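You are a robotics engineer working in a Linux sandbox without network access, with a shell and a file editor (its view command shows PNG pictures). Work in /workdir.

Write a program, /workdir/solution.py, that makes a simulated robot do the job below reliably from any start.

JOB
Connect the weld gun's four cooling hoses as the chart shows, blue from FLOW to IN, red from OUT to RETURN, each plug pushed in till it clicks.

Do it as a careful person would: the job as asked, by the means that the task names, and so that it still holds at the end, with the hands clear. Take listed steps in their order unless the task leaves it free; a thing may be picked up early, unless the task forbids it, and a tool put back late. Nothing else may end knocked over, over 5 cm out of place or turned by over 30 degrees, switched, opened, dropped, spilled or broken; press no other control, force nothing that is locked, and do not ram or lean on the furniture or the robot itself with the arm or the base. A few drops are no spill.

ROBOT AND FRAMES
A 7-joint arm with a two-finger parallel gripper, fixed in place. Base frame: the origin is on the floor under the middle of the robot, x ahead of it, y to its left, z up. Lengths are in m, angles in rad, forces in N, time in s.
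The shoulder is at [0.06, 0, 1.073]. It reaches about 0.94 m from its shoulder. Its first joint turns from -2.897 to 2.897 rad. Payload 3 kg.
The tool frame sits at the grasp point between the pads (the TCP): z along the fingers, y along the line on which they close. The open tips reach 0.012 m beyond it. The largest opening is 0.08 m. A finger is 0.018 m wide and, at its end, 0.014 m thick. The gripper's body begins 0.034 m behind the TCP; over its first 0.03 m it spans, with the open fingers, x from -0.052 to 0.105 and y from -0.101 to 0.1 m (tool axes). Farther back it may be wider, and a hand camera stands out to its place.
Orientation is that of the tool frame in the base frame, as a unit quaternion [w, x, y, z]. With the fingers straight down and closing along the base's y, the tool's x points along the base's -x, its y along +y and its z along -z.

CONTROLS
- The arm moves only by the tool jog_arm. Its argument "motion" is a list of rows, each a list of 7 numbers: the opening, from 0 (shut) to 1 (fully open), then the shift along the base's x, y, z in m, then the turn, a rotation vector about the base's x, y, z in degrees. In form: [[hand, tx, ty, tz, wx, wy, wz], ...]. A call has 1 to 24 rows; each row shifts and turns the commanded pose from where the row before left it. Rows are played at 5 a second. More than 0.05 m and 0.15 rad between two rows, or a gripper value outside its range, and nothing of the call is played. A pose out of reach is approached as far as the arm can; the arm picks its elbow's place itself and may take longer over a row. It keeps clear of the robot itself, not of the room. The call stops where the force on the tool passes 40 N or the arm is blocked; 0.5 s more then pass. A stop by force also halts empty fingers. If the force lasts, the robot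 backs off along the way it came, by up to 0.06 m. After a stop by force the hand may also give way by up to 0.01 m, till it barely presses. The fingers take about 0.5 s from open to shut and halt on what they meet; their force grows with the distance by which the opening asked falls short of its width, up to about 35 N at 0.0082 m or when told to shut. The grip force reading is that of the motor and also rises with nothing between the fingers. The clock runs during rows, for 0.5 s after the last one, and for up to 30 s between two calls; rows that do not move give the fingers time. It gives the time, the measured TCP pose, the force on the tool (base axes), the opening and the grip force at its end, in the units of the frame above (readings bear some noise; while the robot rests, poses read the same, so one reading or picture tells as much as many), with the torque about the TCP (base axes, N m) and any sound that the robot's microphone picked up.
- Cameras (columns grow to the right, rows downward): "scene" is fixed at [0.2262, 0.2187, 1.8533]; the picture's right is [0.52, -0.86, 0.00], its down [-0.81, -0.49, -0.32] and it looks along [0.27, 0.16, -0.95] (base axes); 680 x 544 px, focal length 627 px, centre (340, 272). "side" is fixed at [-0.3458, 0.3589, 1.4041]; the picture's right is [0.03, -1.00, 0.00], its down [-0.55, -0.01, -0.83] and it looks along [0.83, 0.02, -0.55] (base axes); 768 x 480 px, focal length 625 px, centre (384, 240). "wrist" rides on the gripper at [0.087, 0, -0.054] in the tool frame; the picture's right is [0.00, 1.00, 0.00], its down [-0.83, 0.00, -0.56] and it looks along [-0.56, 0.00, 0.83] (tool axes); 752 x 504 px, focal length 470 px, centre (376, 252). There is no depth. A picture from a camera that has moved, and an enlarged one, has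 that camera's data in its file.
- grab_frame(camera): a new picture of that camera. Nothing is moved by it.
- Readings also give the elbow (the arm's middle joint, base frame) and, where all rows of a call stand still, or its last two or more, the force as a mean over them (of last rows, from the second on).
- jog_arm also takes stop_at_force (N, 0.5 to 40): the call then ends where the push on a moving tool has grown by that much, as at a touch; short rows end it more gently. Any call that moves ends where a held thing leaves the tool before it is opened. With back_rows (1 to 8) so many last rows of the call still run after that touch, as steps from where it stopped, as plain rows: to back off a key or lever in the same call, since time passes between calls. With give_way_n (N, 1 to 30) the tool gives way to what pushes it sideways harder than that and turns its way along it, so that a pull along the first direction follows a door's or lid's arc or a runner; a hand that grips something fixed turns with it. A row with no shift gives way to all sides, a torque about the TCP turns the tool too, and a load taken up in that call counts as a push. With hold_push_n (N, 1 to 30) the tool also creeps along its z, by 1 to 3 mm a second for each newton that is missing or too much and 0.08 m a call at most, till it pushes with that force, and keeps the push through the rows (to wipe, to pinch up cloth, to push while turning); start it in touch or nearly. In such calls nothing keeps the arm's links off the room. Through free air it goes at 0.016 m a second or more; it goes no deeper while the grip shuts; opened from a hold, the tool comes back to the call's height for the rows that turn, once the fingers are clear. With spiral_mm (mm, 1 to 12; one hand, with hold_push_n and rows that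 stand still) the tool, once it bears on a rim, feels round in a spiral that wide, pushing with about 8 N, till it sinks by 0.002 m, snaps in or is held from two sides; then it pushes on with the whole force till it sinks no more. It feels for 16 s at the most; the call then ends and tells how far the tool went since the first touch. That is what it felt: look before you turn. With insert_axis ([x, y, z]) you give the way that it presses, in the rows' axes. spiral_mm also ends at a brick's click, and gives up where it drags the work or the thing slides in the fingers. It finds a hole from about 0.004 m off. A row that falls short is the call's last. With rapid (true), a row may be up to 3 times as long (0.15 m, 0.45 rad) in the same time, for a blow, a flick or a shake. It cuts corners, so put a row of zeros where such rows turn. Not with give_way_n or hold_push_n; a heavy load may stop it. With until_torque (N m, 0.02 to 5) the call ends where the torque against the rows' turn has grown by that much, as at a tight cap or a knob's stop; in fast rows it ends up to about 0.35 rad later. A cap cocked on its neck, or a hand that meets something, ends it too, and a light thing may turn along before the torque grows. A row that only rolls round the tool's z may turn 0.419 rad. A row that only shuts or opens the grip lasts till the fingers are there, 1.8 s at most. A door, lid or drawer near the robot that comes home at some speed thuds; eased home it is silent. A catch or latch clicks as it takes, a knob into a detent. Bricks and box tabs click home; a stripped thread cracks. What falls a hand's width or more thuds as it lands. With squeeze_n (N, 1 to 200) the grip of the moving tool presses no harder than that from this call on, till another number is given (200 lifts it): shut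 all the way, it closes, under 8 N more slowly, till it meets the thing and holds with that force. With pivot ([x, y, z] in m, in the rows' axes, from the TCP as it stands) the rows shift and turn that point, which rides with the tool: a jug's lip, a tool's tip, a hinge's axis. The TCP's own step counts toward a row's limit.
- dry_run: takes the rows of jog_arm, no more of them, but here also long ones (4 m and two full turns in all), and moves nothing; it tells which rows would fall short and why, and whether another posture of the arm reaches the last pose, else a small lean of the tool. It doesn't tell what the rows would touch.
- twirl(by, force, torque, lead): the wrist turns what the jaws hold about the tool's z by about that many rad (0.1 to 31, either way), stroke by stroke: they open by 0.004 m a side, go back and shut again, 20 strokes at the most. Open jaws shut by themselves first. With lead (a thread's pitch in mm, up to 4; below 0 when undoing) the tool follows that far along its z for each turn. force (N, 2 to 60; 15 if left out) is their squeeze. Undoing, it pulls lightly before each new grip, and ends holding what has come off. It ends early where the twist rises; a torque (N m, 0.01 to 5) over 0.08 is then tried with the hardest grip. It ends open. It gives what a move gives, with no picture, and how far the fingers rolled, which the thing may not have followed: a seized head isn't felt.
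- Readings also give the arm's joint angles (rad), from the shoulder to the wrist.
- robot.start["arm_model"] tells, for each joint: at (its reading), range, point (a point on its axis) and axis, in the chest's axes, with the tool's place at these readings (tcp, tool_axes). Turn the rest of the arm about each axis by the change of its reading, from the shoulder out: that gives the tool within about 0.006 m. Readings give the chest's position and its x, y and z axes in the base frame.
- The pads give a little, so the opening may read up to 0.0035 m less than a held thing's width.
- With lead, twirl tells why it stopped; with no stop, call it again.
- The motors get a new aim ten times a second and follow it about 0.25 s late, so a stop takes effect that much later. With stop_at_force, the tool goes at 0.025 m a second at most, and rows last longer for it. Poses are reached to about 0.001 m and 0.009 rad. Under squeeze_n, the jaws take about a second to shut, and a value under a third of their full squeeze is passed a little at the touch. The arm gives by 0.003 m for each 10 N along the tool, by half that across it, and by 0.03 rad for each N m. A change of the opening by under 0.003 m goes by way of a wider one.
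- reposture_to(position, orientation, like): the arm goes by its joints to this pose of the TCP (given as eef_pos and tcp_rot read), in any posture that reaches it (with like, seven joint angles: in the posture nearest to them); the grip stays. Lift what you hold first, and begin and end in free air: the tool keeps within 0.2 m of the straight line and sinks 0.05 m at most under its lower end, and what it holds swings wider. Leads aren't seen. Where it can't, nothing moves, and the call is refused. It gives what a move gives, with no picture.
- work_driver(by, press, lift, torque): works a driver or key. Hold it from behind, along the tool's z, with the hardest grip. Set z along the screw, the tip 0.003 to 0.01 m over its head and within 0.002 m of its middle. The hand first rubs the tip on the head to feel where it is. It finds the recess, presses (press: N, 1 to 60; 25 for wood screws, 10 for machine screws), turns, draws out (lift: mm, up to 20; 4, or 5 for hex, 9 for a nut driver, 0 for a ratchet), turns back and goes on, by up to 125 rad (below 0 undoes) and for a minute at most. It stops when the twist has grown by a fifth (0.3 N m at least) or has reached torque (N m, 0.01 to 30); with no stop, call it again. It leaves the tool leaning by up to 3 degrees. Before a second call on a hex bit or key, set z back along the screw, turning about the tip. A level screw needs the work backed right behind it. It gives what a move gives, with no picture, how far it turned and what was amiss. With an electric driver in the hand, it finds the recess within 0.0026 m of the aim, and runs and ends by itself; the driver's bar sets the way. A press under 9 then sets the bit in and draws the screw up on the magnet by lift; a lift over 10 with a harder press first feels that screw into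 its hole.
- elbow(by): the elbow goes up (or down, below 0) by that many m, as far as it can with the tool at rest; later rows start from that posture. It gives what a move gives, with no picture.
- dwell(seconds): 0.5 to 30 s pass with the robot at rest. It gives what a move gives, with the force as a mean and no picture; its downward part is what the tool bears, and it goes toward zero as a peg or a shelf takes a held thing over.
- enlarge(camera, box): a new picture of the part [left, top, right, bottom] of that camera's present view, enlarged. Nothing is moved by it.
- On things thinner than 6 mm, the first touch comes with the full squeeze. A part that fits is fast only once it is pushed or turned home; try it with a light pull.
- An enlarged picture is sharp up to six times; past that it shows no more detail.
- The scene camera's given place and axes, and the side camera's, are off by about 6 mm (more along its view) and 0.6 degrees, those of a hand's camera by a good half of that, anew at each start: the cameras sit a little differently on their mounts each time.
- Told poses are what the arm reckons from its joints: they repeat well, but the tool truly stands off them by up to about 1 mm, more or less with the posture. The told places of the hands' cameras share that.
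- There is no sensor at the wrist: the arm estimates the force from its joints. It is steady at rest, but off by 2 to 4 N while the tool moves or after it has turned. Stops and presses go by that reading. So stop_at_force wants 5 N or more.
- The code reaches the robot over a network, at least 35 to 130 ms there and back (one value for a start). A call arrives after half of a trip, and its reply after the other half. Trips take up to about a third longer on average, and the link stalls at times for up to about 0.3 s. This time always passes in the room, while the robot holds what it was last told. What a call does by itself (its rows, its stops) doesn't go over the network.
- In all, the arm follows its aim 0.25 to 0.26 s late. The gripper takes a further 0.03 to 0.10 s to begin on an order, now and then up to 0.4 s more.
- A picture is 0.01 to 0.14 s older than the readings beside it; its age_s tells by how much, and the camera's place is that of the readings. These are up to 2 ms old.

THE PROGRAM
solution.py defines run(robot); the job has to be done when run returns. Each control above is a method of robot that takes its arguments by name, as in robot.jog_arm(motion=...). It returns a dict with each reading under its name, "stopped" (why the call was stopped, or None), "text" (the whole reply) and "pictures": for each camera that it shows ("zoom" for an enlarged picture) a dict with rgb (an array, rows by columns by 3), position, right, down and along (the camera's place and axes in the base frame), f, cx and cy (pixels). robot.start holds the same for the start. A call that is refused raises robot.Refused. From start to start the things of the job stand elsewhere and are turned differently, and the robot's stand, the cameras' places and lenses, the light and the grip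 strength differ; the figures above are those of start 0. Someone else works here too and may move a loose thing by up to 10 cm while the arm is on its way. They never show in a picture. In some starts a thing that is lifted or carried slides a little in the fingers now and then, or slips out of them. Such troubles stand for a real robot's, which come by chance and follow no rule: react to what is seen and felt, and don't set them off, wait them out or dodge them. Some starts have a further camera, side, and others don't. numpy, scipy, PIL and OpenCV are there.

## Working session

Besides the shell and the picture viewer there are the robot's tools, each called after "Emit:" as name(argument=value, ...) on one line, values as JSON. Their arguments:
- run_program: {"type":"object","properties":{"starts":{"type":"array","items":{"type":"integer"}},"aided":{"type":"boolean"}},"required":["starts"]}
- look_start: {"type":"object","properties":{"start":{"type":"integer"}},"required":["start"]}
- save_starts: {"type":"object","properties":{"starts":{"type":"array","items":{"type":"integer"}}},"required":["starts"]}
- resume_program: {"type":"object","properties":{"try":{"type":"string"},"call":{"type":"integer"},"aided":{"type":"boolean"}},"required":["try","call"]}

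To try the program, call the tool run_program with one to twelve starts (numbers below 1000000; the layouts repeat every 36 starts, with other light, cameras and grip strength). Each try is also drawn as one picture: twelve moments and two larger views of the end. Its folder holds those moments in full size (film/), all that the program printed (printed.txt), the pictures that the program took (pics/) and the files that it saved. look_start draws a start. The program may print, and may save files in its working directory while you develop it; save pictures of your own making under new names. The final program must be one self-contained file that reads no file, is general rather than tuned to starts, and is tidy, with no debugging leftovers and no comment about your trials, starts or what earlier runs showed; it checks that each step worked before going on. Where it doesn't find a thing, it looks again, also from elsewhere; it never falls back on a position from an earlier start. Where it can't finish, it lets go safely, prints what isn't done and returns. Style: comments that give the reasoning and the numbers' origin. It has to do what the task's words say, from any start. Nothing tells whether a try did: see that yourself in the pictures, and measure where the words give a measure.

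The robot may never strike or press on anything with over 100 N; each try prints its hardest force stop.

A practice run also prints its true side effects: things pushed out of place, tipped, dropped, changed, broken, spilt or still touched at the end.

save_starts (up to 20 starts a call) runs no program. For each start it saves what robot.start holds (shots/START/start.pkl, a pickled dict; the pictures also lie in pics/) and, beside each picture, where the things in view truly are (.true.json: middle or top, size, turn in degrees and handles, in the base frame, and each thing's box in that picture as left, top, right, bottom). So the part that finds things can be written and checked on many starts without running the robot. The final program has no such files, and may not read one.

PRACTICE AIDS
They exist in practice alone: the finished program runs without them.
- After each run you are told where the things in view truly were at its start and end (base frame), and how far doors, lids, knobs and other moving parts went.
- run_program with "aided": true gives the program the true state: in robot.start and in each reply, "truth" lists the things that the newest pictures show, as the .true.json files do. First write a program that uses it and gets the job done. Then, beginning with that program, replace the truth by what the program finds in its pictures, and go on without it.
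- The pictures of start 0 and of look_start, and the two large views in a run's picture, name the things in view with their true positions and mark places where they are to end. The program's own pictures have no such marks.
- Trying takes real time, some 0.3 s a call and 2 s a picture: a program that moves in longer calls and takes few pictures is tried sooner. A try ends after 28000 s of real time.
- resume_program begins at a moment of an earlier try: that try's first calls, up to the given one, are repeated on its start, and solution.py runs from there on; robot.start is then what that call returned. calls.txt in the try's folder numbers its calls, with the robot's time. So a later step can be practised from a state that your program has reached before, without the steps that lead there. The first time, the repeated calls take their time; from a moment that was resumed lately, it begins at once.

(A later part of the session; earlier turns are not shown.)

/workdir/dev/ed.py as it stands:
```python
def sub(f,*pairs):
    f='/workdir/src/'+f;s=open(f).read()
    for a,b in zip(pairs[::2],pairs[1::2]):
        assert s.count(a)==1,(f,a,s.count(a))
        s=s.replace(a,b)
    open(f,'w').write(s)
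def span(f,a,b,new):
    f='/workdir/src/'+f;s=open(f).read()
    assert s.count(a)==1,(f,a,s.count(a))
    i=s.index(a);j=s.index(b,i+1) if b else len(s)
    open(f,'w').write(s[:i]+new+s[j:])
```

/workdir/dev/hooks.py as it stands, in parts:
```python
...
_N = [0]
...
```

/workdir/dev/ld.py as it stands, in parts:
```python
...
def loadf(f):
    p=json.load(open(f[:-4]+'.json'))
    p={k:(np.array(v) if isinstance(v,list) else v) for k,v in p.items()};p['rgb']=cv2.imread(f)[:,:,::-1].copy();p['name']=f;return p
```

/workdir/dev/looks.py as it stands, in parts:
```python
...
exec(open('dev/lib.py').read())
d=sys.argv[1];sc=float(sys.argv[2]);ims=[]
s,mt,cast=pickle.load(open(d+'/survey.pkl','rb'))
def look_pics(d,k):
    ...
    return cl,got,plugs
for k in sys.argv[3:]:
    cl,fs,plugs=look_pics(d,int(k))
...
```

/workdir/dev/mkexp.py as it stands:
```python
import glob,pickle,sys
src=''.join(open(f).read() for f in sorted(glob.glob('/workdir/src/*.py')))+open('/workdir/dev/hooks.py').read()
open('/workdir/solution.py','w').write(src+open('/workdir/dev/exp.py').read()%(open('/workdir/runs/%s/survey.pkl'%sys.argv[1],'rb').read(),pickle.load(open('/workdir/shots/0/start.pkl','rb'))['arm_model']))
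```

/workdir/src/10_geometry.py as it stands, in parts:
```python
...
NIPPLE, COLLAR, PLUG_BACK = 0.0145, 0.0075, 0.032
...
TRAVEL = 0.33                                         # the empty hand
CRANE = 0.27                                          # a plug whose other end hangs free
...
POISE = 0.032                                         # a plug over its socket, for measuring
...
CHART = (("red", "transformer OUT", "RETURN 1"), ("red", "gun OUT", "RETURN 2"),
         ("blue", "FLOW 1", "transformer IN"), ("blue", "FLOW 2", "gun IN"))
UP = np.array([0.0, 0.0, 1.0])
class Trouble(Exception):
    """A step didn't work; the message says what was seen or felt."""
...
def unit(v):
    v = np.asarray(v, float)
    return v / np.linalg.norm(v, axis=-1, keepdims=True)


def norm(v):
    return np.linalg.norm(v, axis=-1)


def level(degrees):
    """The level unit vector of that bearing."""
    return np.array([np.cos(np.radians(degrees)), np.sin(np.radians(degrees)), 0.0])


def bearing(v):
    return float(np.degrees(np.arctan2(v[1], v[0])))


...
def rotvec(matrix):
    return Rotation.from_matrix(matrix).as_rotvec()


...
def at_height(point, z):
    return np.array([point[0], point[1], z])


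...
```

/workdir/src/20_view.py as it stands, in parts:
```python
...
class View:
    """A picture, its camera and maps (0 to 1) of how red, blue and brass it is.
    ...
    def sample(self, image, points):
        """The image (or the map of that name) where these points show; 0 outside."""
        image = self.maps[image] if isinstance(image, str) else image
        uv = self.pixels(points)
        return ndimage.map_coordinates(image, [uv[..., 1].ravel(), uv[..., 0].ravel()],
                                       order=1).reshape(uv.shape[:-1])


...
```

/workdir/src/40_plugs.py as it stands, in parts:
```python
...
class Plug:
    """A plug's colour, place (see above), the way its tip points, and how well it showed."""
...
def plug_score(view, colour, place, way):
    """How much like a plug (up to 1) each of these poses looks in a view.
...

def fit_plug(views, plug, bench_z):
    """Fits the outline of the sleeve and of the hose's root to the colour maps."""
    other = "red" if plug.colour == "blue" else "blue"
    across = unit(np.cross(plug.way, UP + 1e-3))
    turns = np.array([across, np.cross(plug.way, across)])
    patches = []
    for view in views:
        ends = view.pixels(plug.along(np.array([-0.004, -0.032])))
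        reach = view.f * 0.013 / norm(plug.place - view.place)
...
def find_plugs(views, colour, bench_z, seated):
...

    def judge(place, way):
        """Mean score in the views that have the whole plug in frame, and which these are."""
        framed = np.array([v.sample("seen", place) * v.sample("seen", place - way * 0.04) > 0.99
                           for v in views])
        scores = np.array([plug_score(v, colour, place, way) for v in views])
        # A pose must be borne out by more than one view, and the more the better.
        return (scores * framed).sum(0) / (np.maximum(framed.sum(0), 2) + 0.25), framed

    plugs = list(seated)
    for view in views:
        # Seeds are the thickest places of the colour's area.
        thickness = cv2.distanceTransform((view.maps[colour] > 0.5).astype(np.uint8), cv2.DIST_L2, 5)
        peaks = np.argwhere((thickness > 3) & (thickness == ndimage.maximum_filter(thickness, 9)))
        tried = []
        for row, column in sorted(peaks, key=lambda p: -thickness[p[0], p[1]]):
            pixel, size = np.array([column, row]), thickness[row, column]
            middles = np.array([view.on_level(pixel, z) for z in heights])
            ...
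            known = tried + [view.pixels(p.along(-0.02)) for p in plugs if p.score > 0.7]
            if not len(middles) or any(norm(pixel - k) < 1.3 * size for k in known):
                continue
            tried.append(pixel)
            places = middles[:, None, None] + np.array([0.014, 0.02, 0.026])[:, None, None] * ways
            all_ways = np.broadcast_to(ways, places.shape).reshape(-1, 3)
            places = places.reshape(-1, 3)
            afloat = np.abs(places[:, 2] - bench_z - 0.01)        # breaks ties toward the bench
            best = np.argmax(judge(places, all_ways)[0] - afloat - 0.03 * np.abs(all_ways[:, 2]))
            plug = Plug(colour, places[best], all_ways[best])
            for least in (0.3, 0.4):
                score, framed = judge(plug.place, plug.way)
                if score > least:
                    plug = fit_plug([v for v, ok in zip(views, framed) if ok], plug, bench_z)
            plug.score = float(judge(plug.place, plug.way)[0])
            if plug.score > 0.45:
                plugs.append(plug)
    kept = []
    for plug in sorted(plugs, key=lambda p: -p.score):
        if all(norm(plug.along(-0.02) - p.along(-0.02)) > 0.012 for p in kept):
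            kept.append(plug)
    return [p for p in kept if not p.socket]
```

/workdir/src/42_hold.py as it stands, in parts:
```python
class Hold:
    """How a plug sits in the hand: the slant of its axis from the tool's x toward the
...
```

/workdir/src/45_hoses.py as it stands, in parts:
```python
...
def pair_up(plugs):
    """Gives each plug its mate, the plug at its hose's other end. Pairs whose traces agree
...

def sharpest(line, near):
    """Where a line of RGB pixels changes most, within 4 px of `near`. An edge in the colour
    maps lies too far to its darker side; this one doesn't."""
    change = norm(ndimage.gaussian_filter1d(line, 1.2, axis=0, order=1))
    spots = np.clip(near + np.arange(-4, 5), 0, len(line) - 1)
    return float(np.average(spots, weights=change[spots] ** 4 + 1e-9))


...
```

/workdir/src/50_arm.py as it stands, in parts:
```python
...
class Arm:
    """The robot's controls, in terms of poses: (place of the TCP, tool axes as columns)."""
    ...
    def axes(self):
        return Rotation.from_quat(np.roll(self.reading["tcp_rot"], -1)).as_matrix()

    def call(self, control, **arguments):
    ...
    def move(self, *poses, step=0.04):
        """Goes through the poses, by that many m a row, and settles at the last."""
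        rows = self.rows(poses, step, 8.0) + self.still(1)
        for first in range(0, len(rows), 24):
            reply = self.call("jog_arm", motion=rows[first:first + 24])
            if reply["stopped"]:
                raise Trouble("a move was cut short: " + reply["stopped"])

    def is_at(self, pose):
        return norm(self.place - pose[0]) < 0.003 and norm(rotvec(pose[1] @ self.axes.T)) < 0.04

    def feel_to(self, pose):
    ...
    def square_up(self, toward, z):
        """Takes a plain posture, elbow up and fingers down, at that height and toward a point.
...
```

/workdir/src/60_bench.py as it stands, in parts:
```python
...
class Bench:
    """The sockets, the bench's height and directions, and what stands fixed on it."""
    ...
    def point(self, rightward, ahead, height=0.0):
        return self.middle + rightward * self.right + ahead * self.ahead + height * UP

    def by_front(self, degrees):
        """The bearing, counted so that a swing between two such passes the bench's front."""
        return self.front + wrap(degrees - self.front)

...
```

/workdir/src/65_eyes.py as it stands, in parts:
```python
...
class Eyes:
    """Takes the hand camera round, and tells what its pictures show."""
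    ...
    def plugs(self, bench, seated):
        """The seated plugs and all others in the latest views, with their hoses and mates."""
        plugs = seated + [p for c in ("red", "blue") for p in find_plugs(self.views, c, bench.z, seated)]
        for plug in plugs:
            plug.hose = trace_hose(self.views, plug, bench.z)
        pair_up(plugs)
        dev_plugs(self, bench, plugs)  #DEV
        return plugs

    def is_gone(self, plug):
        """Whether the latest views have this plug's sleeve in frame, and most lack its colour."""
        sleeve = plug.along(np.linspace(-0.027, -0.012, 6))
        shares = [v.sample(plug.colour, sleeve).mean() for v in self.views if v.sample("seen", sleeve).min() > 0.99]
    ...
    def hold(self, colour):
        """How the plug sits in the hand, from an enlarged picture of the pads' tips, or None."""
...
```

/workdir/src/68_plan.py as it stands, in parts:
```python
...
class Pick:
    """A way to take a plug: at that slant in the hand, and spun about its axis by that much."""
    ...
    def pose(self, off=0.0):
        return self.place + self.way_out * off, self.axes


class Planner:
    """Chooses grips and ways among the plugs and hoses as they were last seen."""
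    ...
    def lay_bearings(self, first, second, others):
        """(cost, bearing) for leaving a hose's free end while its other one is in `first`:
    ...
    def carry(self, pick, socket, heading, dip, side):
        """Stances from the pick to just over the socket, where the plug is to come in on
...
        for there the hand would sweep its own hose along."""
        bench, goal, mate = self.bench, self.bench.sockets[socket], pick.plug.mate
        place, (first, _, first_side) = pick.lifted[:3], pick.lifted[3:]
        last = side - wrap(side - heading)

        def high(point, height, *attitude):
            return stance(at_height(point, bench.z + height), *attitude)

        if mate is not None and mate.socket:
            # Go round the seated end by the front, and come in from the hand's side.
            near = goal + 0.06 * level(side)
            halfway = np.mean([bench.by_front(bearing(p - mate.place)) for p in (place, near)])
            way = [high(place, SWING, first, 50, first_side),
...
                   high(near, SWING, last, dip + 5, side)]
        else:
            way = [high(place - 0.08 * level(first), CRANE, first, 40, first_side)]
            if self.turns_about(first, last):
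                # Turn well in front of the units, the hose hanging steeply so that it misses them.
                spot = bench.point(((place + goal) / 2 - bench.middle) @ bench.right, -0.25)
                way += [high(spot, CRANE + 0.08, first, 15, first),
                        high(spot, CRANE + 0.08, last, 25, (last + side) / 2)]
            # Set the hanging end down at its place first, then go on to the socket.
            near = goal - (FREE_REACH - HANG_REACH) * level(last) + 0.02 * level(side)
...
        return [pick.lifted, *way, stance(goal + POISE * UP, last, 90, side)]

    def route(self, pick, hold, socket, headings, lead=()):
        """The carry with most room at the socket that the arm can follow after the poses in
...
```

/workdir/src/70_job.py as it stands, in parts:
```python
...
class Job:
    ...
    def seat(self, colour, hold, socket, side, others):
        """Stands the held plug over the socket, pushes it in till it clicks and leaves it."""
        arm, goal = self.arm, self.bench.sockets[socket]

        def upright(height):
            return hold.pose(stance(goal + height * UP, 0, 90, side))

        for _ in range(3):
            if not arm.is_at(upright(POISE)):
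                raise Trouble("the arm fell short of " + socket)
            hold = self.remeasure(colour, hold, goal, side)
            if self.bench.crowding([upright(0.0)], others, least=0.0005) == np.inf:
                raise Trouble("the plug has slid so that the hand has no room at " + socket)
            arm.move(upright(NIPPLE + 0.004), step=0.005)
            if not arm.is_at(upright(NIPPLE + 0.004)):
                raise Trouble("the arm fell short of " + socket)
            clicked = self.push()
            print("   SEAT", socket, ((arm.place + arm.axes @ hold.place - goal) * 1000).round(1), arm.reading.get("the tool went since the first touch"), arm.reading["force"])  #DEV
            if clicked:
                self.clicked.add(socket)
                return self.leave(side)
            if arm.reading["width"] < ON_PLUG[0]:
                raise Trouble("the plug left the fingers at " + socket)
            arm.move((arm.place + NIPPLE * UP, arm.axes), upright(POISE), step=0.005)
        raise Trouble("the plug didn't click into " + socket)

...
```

View /workdir/dev/v1.png

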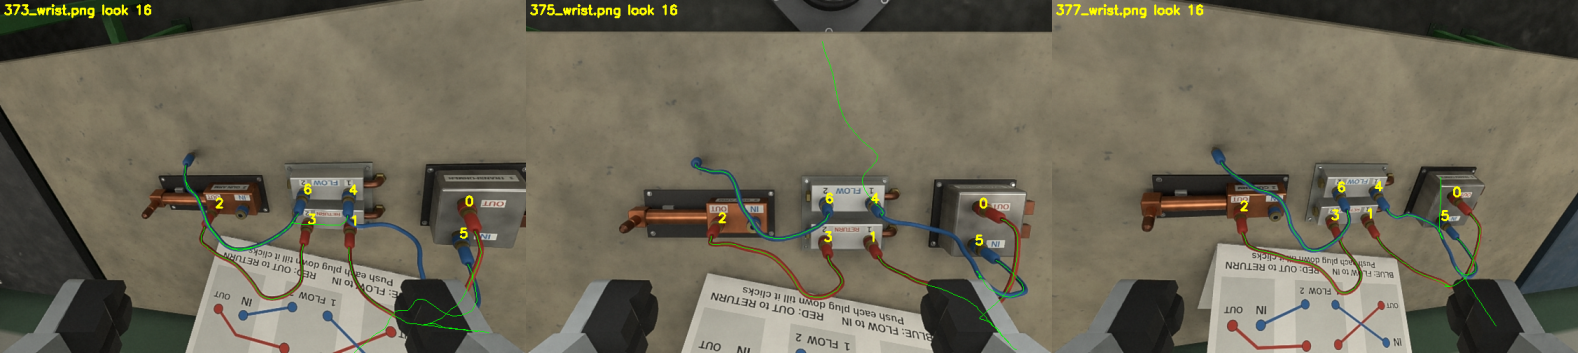

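```bash
cd /workdir && cat > /tmp/e.py <<'E'
exec(open('/workdir/dev/ed.py').read())
span('40_plugs.py','''    def judge(place, way):''','''    plugs = list(seated)''','')
sub('40_plugs.py','''def fit_plug(views''','''def judge(views, colour, place, way):
    """Mean score in the views that have the whole plug in frame, and which these are."""
    framed = np.array([v.sample("seen", place) * v.sample("seen", place - way * 0.04) > 0.99 for v in views])
    scores = np.array([plug_score(v, colour, place, way) for v in views])
    # A pose must be borne out by more than one view, and the more the better.
    return (scores * framed).sum(0) / (np.maximum(framed.sum(0), 2) + 0.25), framed


def fit_plug(views''','judge(places, all_ways)','judge(views, colour, places, all_ways)',
'score, framed = judge(plug.place','score, framed = judge(views, colour, plug.place',
'float(judge(plug.place','float(judge(views, colour, plug.place')
sub('45_hoses.py','''def sharpest(''','''def plug_at_end(views, plug, bench_z):
    """The plug at the end of this one's traced hose, or None. Standing steeply, it hides
    its own collar and so scores 0.3 at most, too little to be found by itself."""
    found = []
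    for k in (-4, -3, -2, -1):
        way = unit(plug.hose[k] - plug.hose[k - 3])
        end = fit_plug(views, Plug(plug.colour, plug.hose[k] + PLUG_BACK * way, way), bench_z)
        end.score = float(judge(views, end.colour, end.place, end.way)[0])
        end.hose = plug.hose[::-1]
        found.append(end)
    print("   at end", [round(p.score, 2) for p in found])  #DEV
    return max((p for p in found if p.score > 0.2), key=lambda p: p.score, default=None)


def sharpest(''')
sub('65_eyes.py','''        pair_up(plugs)
''','''        pair_up(plugs)
        for _, *pair in CHART:
            ends = [p for p in seated if p.socket in pair]
            if len(ends) == 1 and ends[0].mate is None:
                plugs += filter(None, [plug_at_end(self.views, ends[0], bench.z)])
                pair_up(plugs)
''')
sub('50_arm.py','''    def is_at(self, pose):
        return norm(self.place - pose[0]) < 0.003 and norm(rotvec(pose[1] @ self.axes.T)) < 0.04
''','''    def settle(self, pose):
        """Makes sure that the tool stands at this pose; a row out of reach doesn't stop a call."""
        for allowed in (0.001, 0.002, 0.003):
            if norm(self.place - pose[0]) < allowed and norm(rotvec(pose[1] @ self.axes.T)) < 15 * allowed:
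                return
            self.move(pose, step=0.005)
        raise Trouble("the arm fell short of its pose")
''')
sub('70_job.py','''            if not arm.is_at(upright(POISE)):
                raise Trouble("the arm fell short of " + socket)
''','''            arm.settle(upright(POISE))
''','''            arm.move(upright(NIPPLE + 0.004), step=0.005)
            if not arm.is_at(upright(NIPPLE + 0.004)):
                raise Trouble("the arm fell short of " + socket)
''','''            arm.settle(upright(NIPPLE + 0.004))
''','''            arm.move((arm.place + NIPPLE * UP, arm.axes), upright(POISE), step=0.005)''','''            arm.move((arm.place + (NIPPLE + 0.004) * UP, arm.axes), step=0.005)''')
sub('68_plan.py','''                spot = bench.point(((place + goal) / 2 - bench.middle) @ bench.right, -0.25)
                way += [high(spot, CRANE + 0.08, first, 15, first),
''','''                spot = bench.point((place + SHARE * (goal - place) - bench.middle) @ bench.right, -0.25)
                begun = first + EARLY * (last - first)
                way += [high(spot, CRANE + 0.08, begun, 15, begun),
''')
E
python3 /tmp/e.py; cat > dev/t17.py <<'E'
# t17.py rundir k : replan offline
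src=open('dev/looks.py').read().split('for k in sys.argv')[0].replace("sc=float(sys.argv[2]);","");exec(src)
cl,fs,_=look_pics(d,int(sys.argv[2]));b=Bench(s);e=Eyes(None);e.views=[View(loadf(f),cast,mt) for f in fs]
seated=[Plug(c,s[n],-UP,n) for c,*pair in CHART for n in pair if n in cl]
P=e.plugs(b,seated)
E
python3 dev/t17.py runs/016_start16 16
cat > dev/exp.py <<'E'

def run(robot):
    global SHARE,EARLY
    import io
    s,mt,cast=pickle.loads(%r)
    robot.start0={'arm_model':%r}
    b0=Bench(s);arm=Arm(robot)
    for mu,mv in ((0,.65),(.2,.65),(0,.7),(.1,.72),(0,.8),(.2,.8)):
        sh=mu*b0.right+mv*b0.ahead-at_height(b0.middle,0);b=Bench({n:p+sh for n,p in s.items()})
        arm.square_up(b.middle,b.z+TRAVEL)
        for SHARE,EARLY in ((.5,0),(.25,.15),(.1,.3)):
            o=[]
            for i,(c,so,pa) in enumerate(CHART):
                seated=[Plug(cc,b.sockets[n],-UP,n) for cc,*pair in CHART[:i] for n in pair]
                sg=-np.sign(b.by_front(bearing(b.sockets[so]-b.sockets[pa]))-b.front)
                for u,v,h in ((.41,-.15,10),(.02,-.2,10)):
                    plug=Plug(c,b.point(sg*u,v,.008),level(b.front+sg*(90+h)));pl=Planner(arm,b,seated+[plug]);pick=Pick(b,plug,42,0)
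                    lead = [*pick.way_in, pick.pose(), pick.hold.pose(pick.lifted)]
                    H=[(cost,aim+180) for cost,aim in pl.lay_bearings(so,pa,seated)]
                    n=_N[0]
                    with contextlib.redirect_stdout(io.StringIO()): r=pl.route(pick,Hold(40,.008),so,H,lead)
                    o.append(_N[0]-n if r else 'X')
            print(mu,mv,SHARE,EARLY,*o)
E
python3 dev/mkexp.py 016_start16
```

```text
   at end [0.11, 0.16, 0.25, 0.25]
  look 1 call 0
     6 blue FLOW 2 mate 7
     7 blue [242 -93  14] head 1 dip 73 sc 0.25 mate 6
```

Emit:
resume_program(try="016_start16", call=2)

```text
start 16: the program ran to its end; ended at 179 s after 455 calls; force stops 0; side effects: none; picture: runs/023_start16/film.png
truly, at the start (base frame, m): blue hose middle [0.174, 0.427, 0.744]; blue hose plug middle [0.044, 0.554, 0.748], turned -134.0 degrees; blue hose plug middle [0.302, 0.299, 0.748], turned -134.0 degrees; red hose middle [0.296, 0.454, 0.749]; red hose plug middle [0.149, 0.557, 0.748], turned -127.0 degrees; red hose plug middle [0.437, 0.339, 0.748], turned -127.0 degrees; blue hose middle [0.513, 0.254, 0.744]; blue hose plug middle [0.376, 0.373, 0.748], turned -129.0 degrees; blue hose plug middle [0.655, 0.142, 0.748], turned -129.0 degrees; red hose middle [0.524, 0.16, 0.744]; red hose plug middle [0.361, 0.237, 0.748], turned -115.0 degrees; red hose plug middle [0.687, 0.081, 0.748], turned -115.0 degrees
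truly, at the end (base frame, m): blue hose middle [0.174, 0.427, 0.744]; blue hose plug middle [0.044, 0.554, 0.748], turned -134.0 degrees; blue hose plug middle [0.302, 0.299, 0.748], turned -134.0 degrees; red hose middle [0.296, 0.454, 0.749]; red hose plug middle [0.149, 0.557, 0.748], turned -127.0 degrees; red hose plug middle [0.437, 0.339, 0.748], turned -127.0 degrees; blue hose middle [0.513, 0.254, 0.744]; blue hose plug middle [0.376, 0.373, 0.748], turned -129.0 degrees; blue hose plug middle [0.655, 0.142, 0.748], turned -129.0 degrees; red hose middle [0.524, 0.16, 0.744]; red hose plug middle [0.361, 0.237, 0.748], turned -115.0 degrees; red hose plug middle [0.687, 0.081, 0.748], turned -115.0 degrees
0 0.65 0.5 0 5 X X 1 X 1 1 1
0 0.65 0.25 0.15 3 X X 1 X 1 1 1
0 0.65 0.1 0.3 3 X X 1 X 1 1 1
0.2 0.65 0.5 0 1 1 1 1 1 1 1 1
0.2 0.65 0.25 0.15 1 1 1 1 1 1 1 1
0.2 0.65 0.1 0.3 1 1 1 1 1 1 1 1
0 0.7 0.5 0 3 10 X 1 X 1 1 1
0 0.7 0.25 0.15 3 10 X 1 X 1 1 1
0 0.7 0.1 0.3 3 10 X 1 X 1 1 1
0.1 0.72 0.5 0 1 1 1 1 1 1 1 1
0.1 0.72 0.25 0.15 1 1 1 1 1 1 1 1
0.1 0.72 0.1 0.3 1 1 1 1 1 1 1 1
0 0.8 0.5 0 1 1 X 1 X 1 1 1
0 0.8 0.25 0.15 1 1 X 1 X 1 1 1
0 0.8 0.1 0.3 1 1 X 1 X 1 1 1
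0.2 0.8 0.5 0 1 1 1 1 1 1 1 1
0.2 0.8 0.25 0.15 1 1 1 1 1 1 X 1
0.2 0.8 0.1 0.3 X 1 1 1 1 1 X 1
```

```bash
cd /workdir && wc -l src/*.py && cat dev/build.sh && cat src/68_plan.py
```

```text
  105 src/10_geometry.py
   81 src/20_view.py
  106 src/30_sockets.py
  131 src/40_plugs.py
   21 src/42_hold.py
  138 src/45_hoses.py
   89 src/50_arm.py
   97 src/60_bench.py
  139 src/65_eyes.py
  214 src/68_plan.py
  252 src/70_job.py
 1373 total
#!/bin/bash
# build.sh [final]
cd /workdir
if [ "$1" = final ]; then cat src/*.py | grep -v '#DEV' > solution.py; else cat src/*.py dev/hooks.py > solution.py; fi
python3 -c "import solution" && wc -l solution.py
# ------------------------------------------------------------------ planning
def stance(place, heading, dip, side):
    """A held plug's place and attitude (see Hold.pose) as one vector, so they can be blended."""
    return np.r_[place, heading, dip, side]


def between(stances):
    """The stances after the first, with halfway ones, so that no turn is over 180 degrees."""
    return [a + (b - a) * share for a, b in zip(stances, stances[1:]) for share in (0.5, 1.0)]


def stretch(pose):
    """The least distance from shoulder to wrist at this pose. By the arm model the wrist is
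    0.207 behind the TCP and 0.088 off the tool's axis, and 0.719 at most from the shoulder."""
    x, y, z = (pose[0] - SHOULDER) @ pose[1]
    return np.hypot(np.hypot(x, y) - 0.088, z - 0.207)


def retreat(pose, side, share=1.0):
    """The open hand's way off a seated plug: out to its own side, from under the hoses."""
    return pose[0] + share * (0.09 * level(side) + 0.05 * UP), pose[1]


class Pick:
    """A way to take a plug: at that slant in the hand, and spun about its axis by that much."""

    def __init__(self, bench, plug, slant, spin):
        self.plug, self.spin, self.cost = plug, spin, 0.0
        place, heading, dip = plug.place, bearing(plug.way), 90 - angle(plug.way, -UP)
        if abs(dip) < 10 and abs(plug.along(-0.018)[2] - bench.z - PLUG_RADIUS) < 0.003:
            place, dip = at_height(place, bench.z + PLUG_RADIUS), 0.0             # it lies flat
        elif dip > 80 and len(plug.hose):
            heading, dip = bearing(place - plug.hose[len(plug.hose) // 2]), 90.0  # it stands
        # The last joint's range is centred on the camera 45 degrees off the robot's bearing.
        centre = bench.by_front(bearing(SHOULDER - place)) + 45
        side = centre + wrap(heading + spin - centre)
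        self.begin = stance(place, side - spin, dip, side)
        # Take the plug as deep between the pads as the bench lets the fingertips go.
        deep = Hold(slant, DEEPEST)
        pose = deep.pose(self.begin)
        sunk = max(bench.z - box_bottoms(pose, hand_boxes(OPEN)[:2]).min(), 0)
        shallow = DEEPEST + sunk / max(pose[1][2] @ deep.toward_hand, 0.01)
        self.hold = Hold(slant, shallow)
        self.place, self.axes = self.hold.pose(self.begin)
        self.possible = shallow < SHALLOWEST and angle(self.axes[:, 2], -UP) < 65
        closing = self.axes[:, 1]         # coming in across it, no finger sweeps the plug
        self.way_out = unit(UP - closing * closing[2] + 0.5 * self.axes @ self.hold.toward_hand)
        self.way_in = [(at_height(self.pose(HOVER)[0], bench.z + TRAVEL), self.axes), self.pose(HOVER)]
        self.lifted = self.begin + stance(LIFT * UP, 0, 0, 0)

    def pose(self, off=0.0):
        return self.place + self.way_out * off, self.axes


class Planner:
    """Chooses grips and ways among the plugs and hoses as they were last seen."""

    def __init__(self, arm, bench, plugs):
        self.arm, self.bench, self.plugs = arm, bench, plugs

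    def others(self, plug):
        """What is in the way of work on this plug's hose: the other hoses, and its seated end."""
        own = [p for p in (plug, plug.mate) if p is not None]
        return ([p for p in self.plugs if p not in own]
                + [Plug(p.colour, p.place, p.way, p.socket) for p in own if p.socket])

    def picks(self, plug, others, slants=SLANTS, spins=range(-120, 121, 15)):
        """The ways to take this plug that leave the hand room, each with its cost."""
        found = [Pick(self.bench, plug, slant, spin) for slant in slants for spin in spins]
        found = [pick for pick in found if pick.possible]
        for pick in found:
            pick.cost = (self.bench.crowding([pick.pose(off) for off in (0, 0.02, 0.05, HOVER)], others)
                         + abs(slants[0] - pick.hold.slant) / 10 + (pick.spin / 90) ** 2)
        return [pick for pick in found if pick.cost < np.inf]

    def lay_bearings(self, first, second, others):
        """(cost, bearing) for leaving a hose's free end while its other one is in `first`:
        best in the open in front of the units, even if it strays, and toward the second socket."""
        bench = self.bench
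        toward = bench.by_front(bearing(bench.sockets[second] - bench.sockets[first]))

        def cost(aim):
            total = abs(aim - toward) / 90
            for way in aim + np.array([-15, 0, 15]):
                place = at_height(bench.sockets[first] + FREE_REACH * level(way), bench.z + 0.013)
                total += min(bench.crowding([Hold(SLANTS[0]).pose(stance(place, way, 45, way))], others), 5) / 3
            return total

        return [(cost(aim), aim) for aim in bench.front + np.sign(toward - bench.front) * np.arange(20, 61, 10)]

    def turns_about(self, first, last):
        """Whether a hanging hose passes the units' side as its plug's heading goes first to last."""
        return (first - self.bench.front) * (last - self.bench.front) < 0

    def carry(self, pick, socket, heading, dip, side):
        """Stances from the pick to just over the socket, where the plug is to come in on
        that heading and dip. The spin (side less heading) never passes 180 degrees on the way,
        for there the hand would sweep its own hose along."""
        bench, goal, mate = self.bench, self.bench.sockets[socket], pick.plug.mate
        place, (first, _, first_side) = pick.lifted[:3], pick.lifted[3:]
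        last = side - wrap(side - heading)

        def high(point, height, *attitude):
            return stance(at_height(point, bench.z + height), *attitude)

        if mate is not None and mate.socket:
            # Go round the seated end by the front, and come in from the hand's side.
            near = goal + 0.06 * level(side)
            halfway = np.mean([bench.by_front(bearing(p - mate.place)) for p in (place, near)])
            way = [high(place, SWING, first, 50, first_side),
                   high(mate.place + 0.18 * level(halfway), SWING, (first + last) / 2, dip, (first_side + side) / 2),
                   high(near, SWING, last, dip + 5, side)]
        else:
            way = [high(place - 0.08 * level(first), CRANE, first, 40, first_side)]
            if self.turns_about(first, last):
                # Turn well in front of the units, the hose hanging steeply so that it misses them.
                spot = bench.point((place + SHARE * (goal - place) - bench.middle) @ bench.right, -0.25)
                begun = first + EARLY * (last - first)
                way += [high(spot, CRANE + 0.08, begun, 15, begun),
                        high(spot, CRANE + 0.08, last, 25, (last + side) / 2)]
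            # Set the hanging end down at its place first, then go on to the socket.
            near = goal - (FREE_REACH - HANG_REACH) * level(last) + 0.02 * level(side)
            way += [high(near, CRANE, last, dip, side), high(near, 0.16, last, (dip + 85) / 2, side)]
        return [pick.lifted, *way, stance(goal + POISE * UP, last, 90, side)]

    def route(self, pick, hold, socket, headings, lead=()):
        """The carry with most room at the socket that the arm can follow after the poses in
        `lead`, or None. `headings` are the (cost, heading) on which the hose may come in."""
        bench, goal, others = self.bench, self.bench.sockets[socket], self.others(pick.plug)
        options = {}
        for side, (extra, heading), dip in itertools.product(bench.front + np.arange(-100, 101, 5),
                                                             headings, (55, 75)):
            home, spin = hold.pose(stance(goal, 0, 90, side)), abs(wrap(side - heading))
            if spin > 135 or stretch(home) > 0.716:       # the hand in its hose's way, or too far
                continue
            stances = self.carry(pick, socket, heading, dip, side)
            poses = [*map(hold.pose, between(stances)), (home[0] - 0.003 * UP, home[1])]
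            cost = (bench.crowding([*poses[-3:-1], home, retreat(home, side, 0.5)], others)
                    + extra + 0.5 * (spin / 90) ** 4 + 0.5 * (wrap(side - bearing(SHOULDER - goal)) / 90) ** 2
                    + 2 * ramp(stretch(home), 0.69, 0.716)
                    # A steeper plug takes the wrist off the shoulder, so the elbow needn't go back.
                    + (dip - 55) / 50 + ramp(-stretch(hold.pose(stances[-3])), -0.42, -0.35))
            if cost < np.inf:
                options[side, heading, dip] = [cost, stances, poses]
        for _ in range(min(len(options), 12)):
            best = min(options, key=lambda key: options[key][0])
            cost, stances, poses = options.pop(best)
            print("   route side %.0f heading %.0f dip %d cost %.2f stretch %.3f of %d" % (best[0] - bench.front - 90, wrap(best[1] - bench.front - 90), best[2], cost, stretch(poses[-1]), len(options) + 1))  #DEV
            if self.arm.reaches([*lead, *poses]):
                return stances
            for key, option in options.items():           # next try something unlike this
                option[0] += 0.2 * np.sum(np.abs(np.subtract(key, best)) < 8)
        return None

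    def way_to_seated(self, plug):
        """(side, poses) that bring the open hand round a plug in its socket, or None."""
        others, options = [p for p in self.plugs if p is not plug], []
        for slant, side in itertools.product((42, 48), self.bench.front + np.arange(-100, 101, 5)):
            home = Hold(slant, DEEPEST).pose(stance(plug.place, 0, 90, side))
            poses = [retreat(home, side, share) for share in (1.0, 0.6, 0.3, 0.0)]
            above = at_height(poses[0][0], self.bench.z + TRAVEL), home[1]
            cost = self.bench.crowding(poses, others) + (wrap(side - bearing(SHOULDER - plug.place)) / 90) ** 2
            options.append((cost, side, [above, *poses]))
        return next(((side, poses) for cost, side, poses in sorted(options, key=lambda option: option[0])
                     if cost < np.inf and self.arm.reaches(poses)), None)

    def open_spot(self, plug, others):
        """(cost, Plug): a loose plug as it would lie with most room round it, near where it is.
        The free strip of bench runs from 0.12 to 0.29 in front of the manifold's middle."""
        bench, found = self.bench, []
        outward = 1 if (plug.place - plug.hose[-1]) @ bench.right > 0 else -1
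        for pull, ahead in itertools.product((0.0, 0.06, 0.12), np.arange(-0.14, -0.25, -0.025)):
            rightward = np.clip((plug.place - bench.middle) @ bench.right + outward * pull, -0.42, 0.42)
            spot = Plug(plug.colour, bench.point(rightward, ahead, PLUG_RADIUS), outward * bench.right)
            place, axes = Pick(bench, spot, SLANTS[0], 0).pose()
            room = bench.crowding([(place + stray * bench.ahead, axes) for stray in (-0.012, 0, 0.012)], others)
            distance = norm(spot.place - plug.place)
            found.append((min(room, 6) + 3 * distance + 2 * (distance < 0.025), spot))
        return min(found, key=lambda option: option[0])

    def draws(self, plug, partner):
        """Ways to draw this plug's hose into the open, as (pick, end stance).

        The upright hand takes the hose itself, if need be askew; it fits where the slanting
        one doesn't. A loose plug goes to an open spot, a half-seated hose round its socket.
        """
        bench, others, count, found = self.bench, self.others(plug), len(plug.hose), []
        if plug.socket:
            extra, aim = min(self.lay_bearings(plug.socket, partner, others))
        else:
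            extra, spot = self.open_spot(plug, others)
        for k in range(count // 2, count - 2, 2) if plug.socket else range(1, count // 2 + 1, 2):
            point, along, share = plug.hose[k], unit(plug.hose[k + 1] - plug.hose[k - 1]), k / count
            if point[2] < bench.z + 0.01:
                point, along = at_height(point, bench.z + 0.004), level(bearing(along))
            if plug.socket:
                # About the arch that a half-seated hose takes by itself, so it springs little.
                end = at_height(plug.place + 0.25 * share * level(aim), bench.z + 0.035 + 0.3 * (1 - share))
                swing, slack = wrap(aim - bearing(along)), 1 - share
            else:
                end = spot.along(-norm(plug.place - point)) + 0.004 * UP
                swing, slack = wrap(bearing(spot.way) - bearing(plug.place - point)), share
            for skew, flip in itertools.product((0, -20, 20, -40, 40), (0, 180)):
                way = turn(UP, skew + flip) @ along
                slants = np.clip(90 - angle(way, -UP) + np.array([0, 20, -20, 40]), -20, 40)
                for pick in self.picks(Plug(plug.colour, point + GRIP_BACK * way, way), others, slants, (0,)):
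                    pick.cost += angle(pick.axes[:, 2], -UP) / 20
                    pick.cost += extra + 3 * slack + abs(skew) / 40       # a near end follows best
                    heading, dip, side = pick.begin[3:] + np.array([1, 0, 1]) * (swing - skew / 2)
                    way = turn(UP, heading - pick.begin[3]) @ pick.plug.way
                    found.append((pick, stance(end + GRIP_BACK * way, heading, dip, side)))
        return found
```

```bash
cd /workdir && cat src/70_job.py
```

```text
# ----------------------------------------------------------------------- job
class Job:
    def __init__(self, robot):
        self.arm = Arm(robot)
        self.eyes = Eyes(self.arm)
        self.bench = None
        self.clicked = set()              # sockets whose plug was heard to click home
        self.pressed = set()              # sockets whose plug was pushed home a second time
        self.misses = []                  # places where a grip came to nothing
        self.dead_ends = 0                # looks in a row that showed nothing to take
        self.trail = []                   # poses that the thing in the hand has come along

    def work(self):
        """Seats plug after plug, each from a fresh look, so a step that fails is planned anew."""
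        self.bench = self.eyes.survey()
        for _ in range(30):               # eight plugs, and room for moved and dropped ones
            try:
                step = self.next_step()
                print("==", step, self.arm.reading["time"])  #DEV
                if step is not None:
                    self.connect(*step)
                elif self.inspect():
                    return
            except Trouble as trouble:
                print("trying again:", trouble)
                self.let_go()
                if self.dead_ends > 3:
                    raise
        raise Trouble("too many steps failed")

    def next_step(self):
        """(colour, socket, the socket for its hose's other end); half-seated hoses first."""
        steps = [(colour, socket, partner) for colour, *pair in CHART
                 for socket, partner in (pair, pair[::-1]) if socket not in self.clicked]
        return min(steps, key=lambda step: step[2] not in self.clicked, default=None)

    def look_round(self, rightward):
        """Looks at that part of the bench, checks the seated plugs and returns a Planner."""
        self.eyes.look_round(self.bench, rightward)
        seated = [Plug(colour, self.bench.sockets[name], -UP, name)
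                  for colour, *pair in CHART for name in pair if name in self.clicked]
        gone = {plug.socket for plug in seated if self.eyes.is_gone(plug)}
        if gone:
            self.clicked -= gone
            raise Trouble("no plug shows any more in " + ", ".join(sorted(gone)))
        return Planner(self.arm, self.bench, self.eyes.plugs(self.bench, seated))

    def missed(self, place):
        return sum(norm(place - miss) < 0.02 for miss in self.misses)

    def connect(self, colour, socket, partner):
        """Seats in the socket the free end of the partner's hose, or an end of a loose one."""
        bench, anchored = self.bench, partner in self.clicked
        inward = bench.by_front(bearing(bench.sockets[socket] - bench.sockets[partner]))
        # A free end lies between its two sockets. Of loose plugs, one that already points the
        # way the hose is to come in needn't be turned about; the outer ones have most room.
        middle = ((bench.sockets[socket] + bench.sockets[partner]) / 2 - bench.middle) @ bench.right
        first = middle if anchored else 0.2 * np.sign(inward - bench.front)
        first *= (1.0, 1.6, 0.4)[self.dead_ends % 3]      # after a dead end, look from elsewhere
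        self.eyes.views = []
        for rightward, limit in ((first, 4.0 if anchored else 1.5), (-first, 7.0)):
            planner = self.look_round(rightward)
            ends = [p for p in planner.plugs if p.colour == colour and not p.socket
                    and (p.mate and p.mate.socket) == (partner if anchored else None)]
            picks = [pick for p in ends for pick in planner.picks(p, planner.others(p))]
            for pick in picks:
                pick.cost += 1.5 * self.missed(pick.plug.place)
            # Where a finger would land on another hose, it is better to draw this one out first.
            picks = [pick for pick in picks if pick.cost < (5.0 if anchored else 3.5) + 2 * self.dead_ends]
            for pick in picks:
                pick.cost += 2 * (not anchored and planner.turns_about(pick.begin[3], inward))
            print("   picks", [(planner.plugs.index(p.plug), p.hold.slant, p.spin, round(float(p.cost), 2)) for p in sorted(picks, key=lambda p: p.cost)[:4]])  #DEV
            for pick in sorted((p for p in picks if p.cost < limit), key=lambda p: p.cost)[:10]:
                lead = [*pick.way_in, pick.pose(), pick.hold.pose(pick.lifted)]
                if self.arm.reaches(lead):
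                    headings = [(0.0, inward)] if anchored else [
                        (cost, aim + 180) for cost, aim in planner.lay_bearings(socket, partner,
                                                                                planner.others(pick.plug))]
                    if planner.route(pick, pick.hold, socket, headings, lead):
                        return self.fetch(planner, pick, socket, headings)
        hoses = [p for p in planner.plugs if p.socket == partner] if anchored else ends
        return self.draw_out(planner, hoses, socket)

    def fetch(self, planner, pick, socket, headings):
        """Takes the plug, after a last look in case it was moved, and carries and seats it."""
        arm = self.arm
        arm.opening = OPEN
        arm.move(*pick.way_in)
        plug = self.eyes.second_look(self.bench, pick.plug)
        self.misses.append(pick.plug.place)               # till it is seated
        if plug is None:
            raise Trouble("the plug is no longer where it was seen")
        pick = Pick(self.bench, plug, pick.hold.slant, pick.spin)
        self.take(pick, ON_PLUG)
        hold = self.eyes.hold(plug.colour)
        if hold is None:
            raise Trouble("no plug shows squarely between the pads")
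        stances = planner.route(pick, hold, socket, headings)
        if stances is None:
            raise Trouble("the plug sits in the hand so that it can't be seated")
        self.carry([hold.pose(s) for s in between(stances)])
        self.seat(plug.colour, hold, socket, stances[-1][5], planner.others(pick.plug))
        self.misses, self.dead_ends = [], 0

    def take(self, pick, widths):
        arm = self.arm
        arm.move(pick.pose(0.03), step=0.015)
        if arm.feel_to(pick.pose()) > 0.004:
            raise Trouble("the hand met something on its way down")
        if not widths[0] < arm.grip(0.0) < widths[1]:
            raise Trouble("the fingers shut to %.1f mm, not on one plug or hose" % (arm.reading["width"] * 1000))
        self.trail = [pick.pose()]
        self.carry([pick.hold.pose(pick.lifted)])

    def carry(self, poses):
        self.trail += poses
        self.arm.move(*poses, step=0.025)

    def remeasure(self, colour, hold, goal, side):
        """How the plug sits now, over its socket; it may have slid in the pads on the way.
        A changed reading is taken again before another background, till two agree."""
        found = [hold]
        for swing in (0, 4, -4, 8):
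            if swing:
                self.arm.move(found[-1].pose(stance(goal + (POISE + 0.015) * UP, 0, 90, side + swing)), step=0.01)
            hold = self.eyes.hold(colour)
            if hold is not None:
                if any(norm(hold.place - other.place) < 0.002 for other in found):
                    return hold
                found.append(hold)
        raise Trouble("no plug shows squarely between the pads")

    def seat(self, colour, hold, socket, side, others):
        """Stands the held plug over the socket, pushes it in till it clicks and leaves it."""
        arm, goal = self.arm, self.bench.sockets[socket]

        def upright(height):
            return hold.pose(stance(goal + height * UP, 0, 90, side))

        for _ in range(3):
            arm.settle(upright(POISE))
            hold = self.remeasure(colour, hold, goal, side)
            if self.bench.crowding([upright(0.0)], others, least=0.0005) == np.inf:
                raise Trouble("the plug has slid so that the hand has no room at " + socket)
            arm.settle(upright(NIPPLE + 0.004))
            clicked = self.push()
            print("   SEAT", socket, ((arm.place + arm.axes @ hold.place - goal) * 1000).round(1), arm.reading.get("the tool went since the first touch"), arm.reading["force"])  #DEV
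            if clicked:
                self.clicked.add(socket)
                return self.leave(side)
            if arm.reading["width"] < ON_PLUG[0]:
                raise Trouble("the plug left the fingers at " + socket)
            arm.move((arm.place + (NIPPLE + 0.004) * UP, arm.axes), step=0.005)
        raise Trouble("the plug didn't click into " + socket)

    def push(self):
        """Pushes the held plug down, feeling for the bore; tells whether it clicked and stayed."""
        reply = self.arm.call("jog_arm", motion=self.arm.still(4), hold_push_n=PUSH, spiral_mm=5,
                              insert_axis=[0, 0, -1])
        return "snap" in str(reply.get("heard")).rpartition("pop")[2]

    def leave(self, side):
        arm, self.trail = self.arm, []
        arm.grip(OPEN)
        place, axes = retreat((arm.place, arm.axes), side)
        arm.move((place, axes), step=0.02)
        arm.move((at_height(arm.place, self.bench.z + TRAVEL), axes), step=0.03)

    def inspect(self):
        """Whether all plugs are home. A tug at a hose can draw one out a little without a
        sound; such a one is pushed home again."""
        arm, self.eyes.views = self.arm, []
        planner = self.look_round(0.0)
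        for plug in self.eyes.proud(self.bench, [p for p in planner.plugs if p.socket]):
            way = None if plug.socket in self.pressed else planner.way_to_seated(plug)
            if way is None:
                print("the plug in %s may not be quite home" % plug.socket)
                continue
            self.pressed.add(plug.socket)
            side, poses = way
            print("press", plug.socket, round(side - self.bench.front - 90))  #DEV
            arm.opening = OPEN
            arm.move(*poses[:3], step=0.025)
            if arm.feel_to(poses[-1]) < 0.004 and ON_PLUG[0] < arm.grip(0.0) < ON_PLUG[1]:
                self.push()
            self.leave(side)
            return False
        return True

    def draw_out(self, planner, plugs, socket):
        """Moves one of these plugs' hoses into the open, since no plug can be taken as it lies."""
        arm = self.arm
        draws = [draw for plug in plugs for draw in planner.draws(plug, socket)]
        for pick, end in sorted(draws, key=lambda d: d[0].cost + 2 * self.missed(d[0].plug.place))[:20]:
            z = max(pick.begin[2], end[2], self.bench.z + 0.04) + 0.08            # clears the units
            poses = [pick.hold.pose(np.r_[at_height(s, z), s[3:]]) for s in (pick.begin, (pick.begin + end) / 2, end)]
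            poses.append(pick.hold.pose(end + stance(0.02 * UP, 0, 0, 0)))
            if arm.reaches([*pick.way_in, pick.pose(), *poses, pick.hold.pose(end)]):
                print("draw", uvh(self.bench, pick.begin[:3]), pick.begin[3:].round(), uvh(self.bench, end[:3]), end[3:].round(), pick.hold.slant, pick.cost)  #DEV
                self.misses.append(pick.plug.place)
                arm.opening = OPEN
                arm.move(*pick.way_in)
                self.take(pick, ON_HOSE)
                self.carry(poses)
                arm.feel_to(pick.hold.pose(end))
                self.trail = []
                arm.grip(OPEN)
                # A hose that springs back clings to a finger; it comes off on the way back.
                arm.move(*[(place - 0.05 * axes[:, 2], axes) for place, axes in poses[::-1]], step=0.025)
                return self.let_go()
        self.misses, self.dead_ends = [], self.dead_ends + 1
        raise Trouble("no hose for %s can be seen where the hand can take it" % socket)

    def let_go(self):
        """Takes what the hand still holds back to where it lay, opens and goes up clear."""
        arm, trail = self.arm, self.trail
        self.trail = []
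        if trail and arm.reading["width"] > ON_HOSE[0]:
            here = int(np.argmin([norm(place - arm.place) + 0.1 * norm(rotvec(axes @ arm.axes.T))
                                  for place, axes in trail]))
            with contextlib.suppress(Trouble):
                arm.move(*trail[here:0:-1], step=0.025)
                arm.feel_to((trail[0][0] + 0.003 * UP, trail[0][1]))
        arm.grip(max(OPEN, arm.opening))
        with contextlib.suppress(Trouble):
            if arm.place[2] < self.bench.z + SWING:
                arm.feel_to((arm.place - 0.06 * arm.axes[:, 2] + 0.02 * UP, arm.axes))
            self.rise_free()

    def rise_free(self):
        """Goes up by feel. A hose that is felt to hang on the fingers is shaken off, with
        them wide open and pointing down."""
        arm = self.arm
        for _ in range(3):
            arm.feel_to((at_height(arm.place, max(arm.place[2], self.bench.z + TRAVEL + 0.05)), arm.axes))
            if not arm.reading["stopped"]:
                return
            print("hooked")  #DEV
            arm.opening = FULL_OPENING
            place = arm.place + 0.05 * level(bearing(arm.reading["force"]))
            axes = turn(np.cross(arm.axes[:, 2], -UP) + 1e-9, angle(arm.axes[:, 2], -UP)) @ arm.axes
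            arm.move(*[(place, turn(UP, twist) @ axes) for twist in (0, 80, -80, 0)])


def run(robot):
    job = Job(robot)
    try:
        job.work()
    except Trouble as trouble:
        print("giving up:", trouble)
    left = ["%s hose %s - %s" % hose for hose in CHART if not job.clicked.issuperset(hose[1:])]
    print("not done: " + "; ".join(left) if left else "all four hoses are connected")
```

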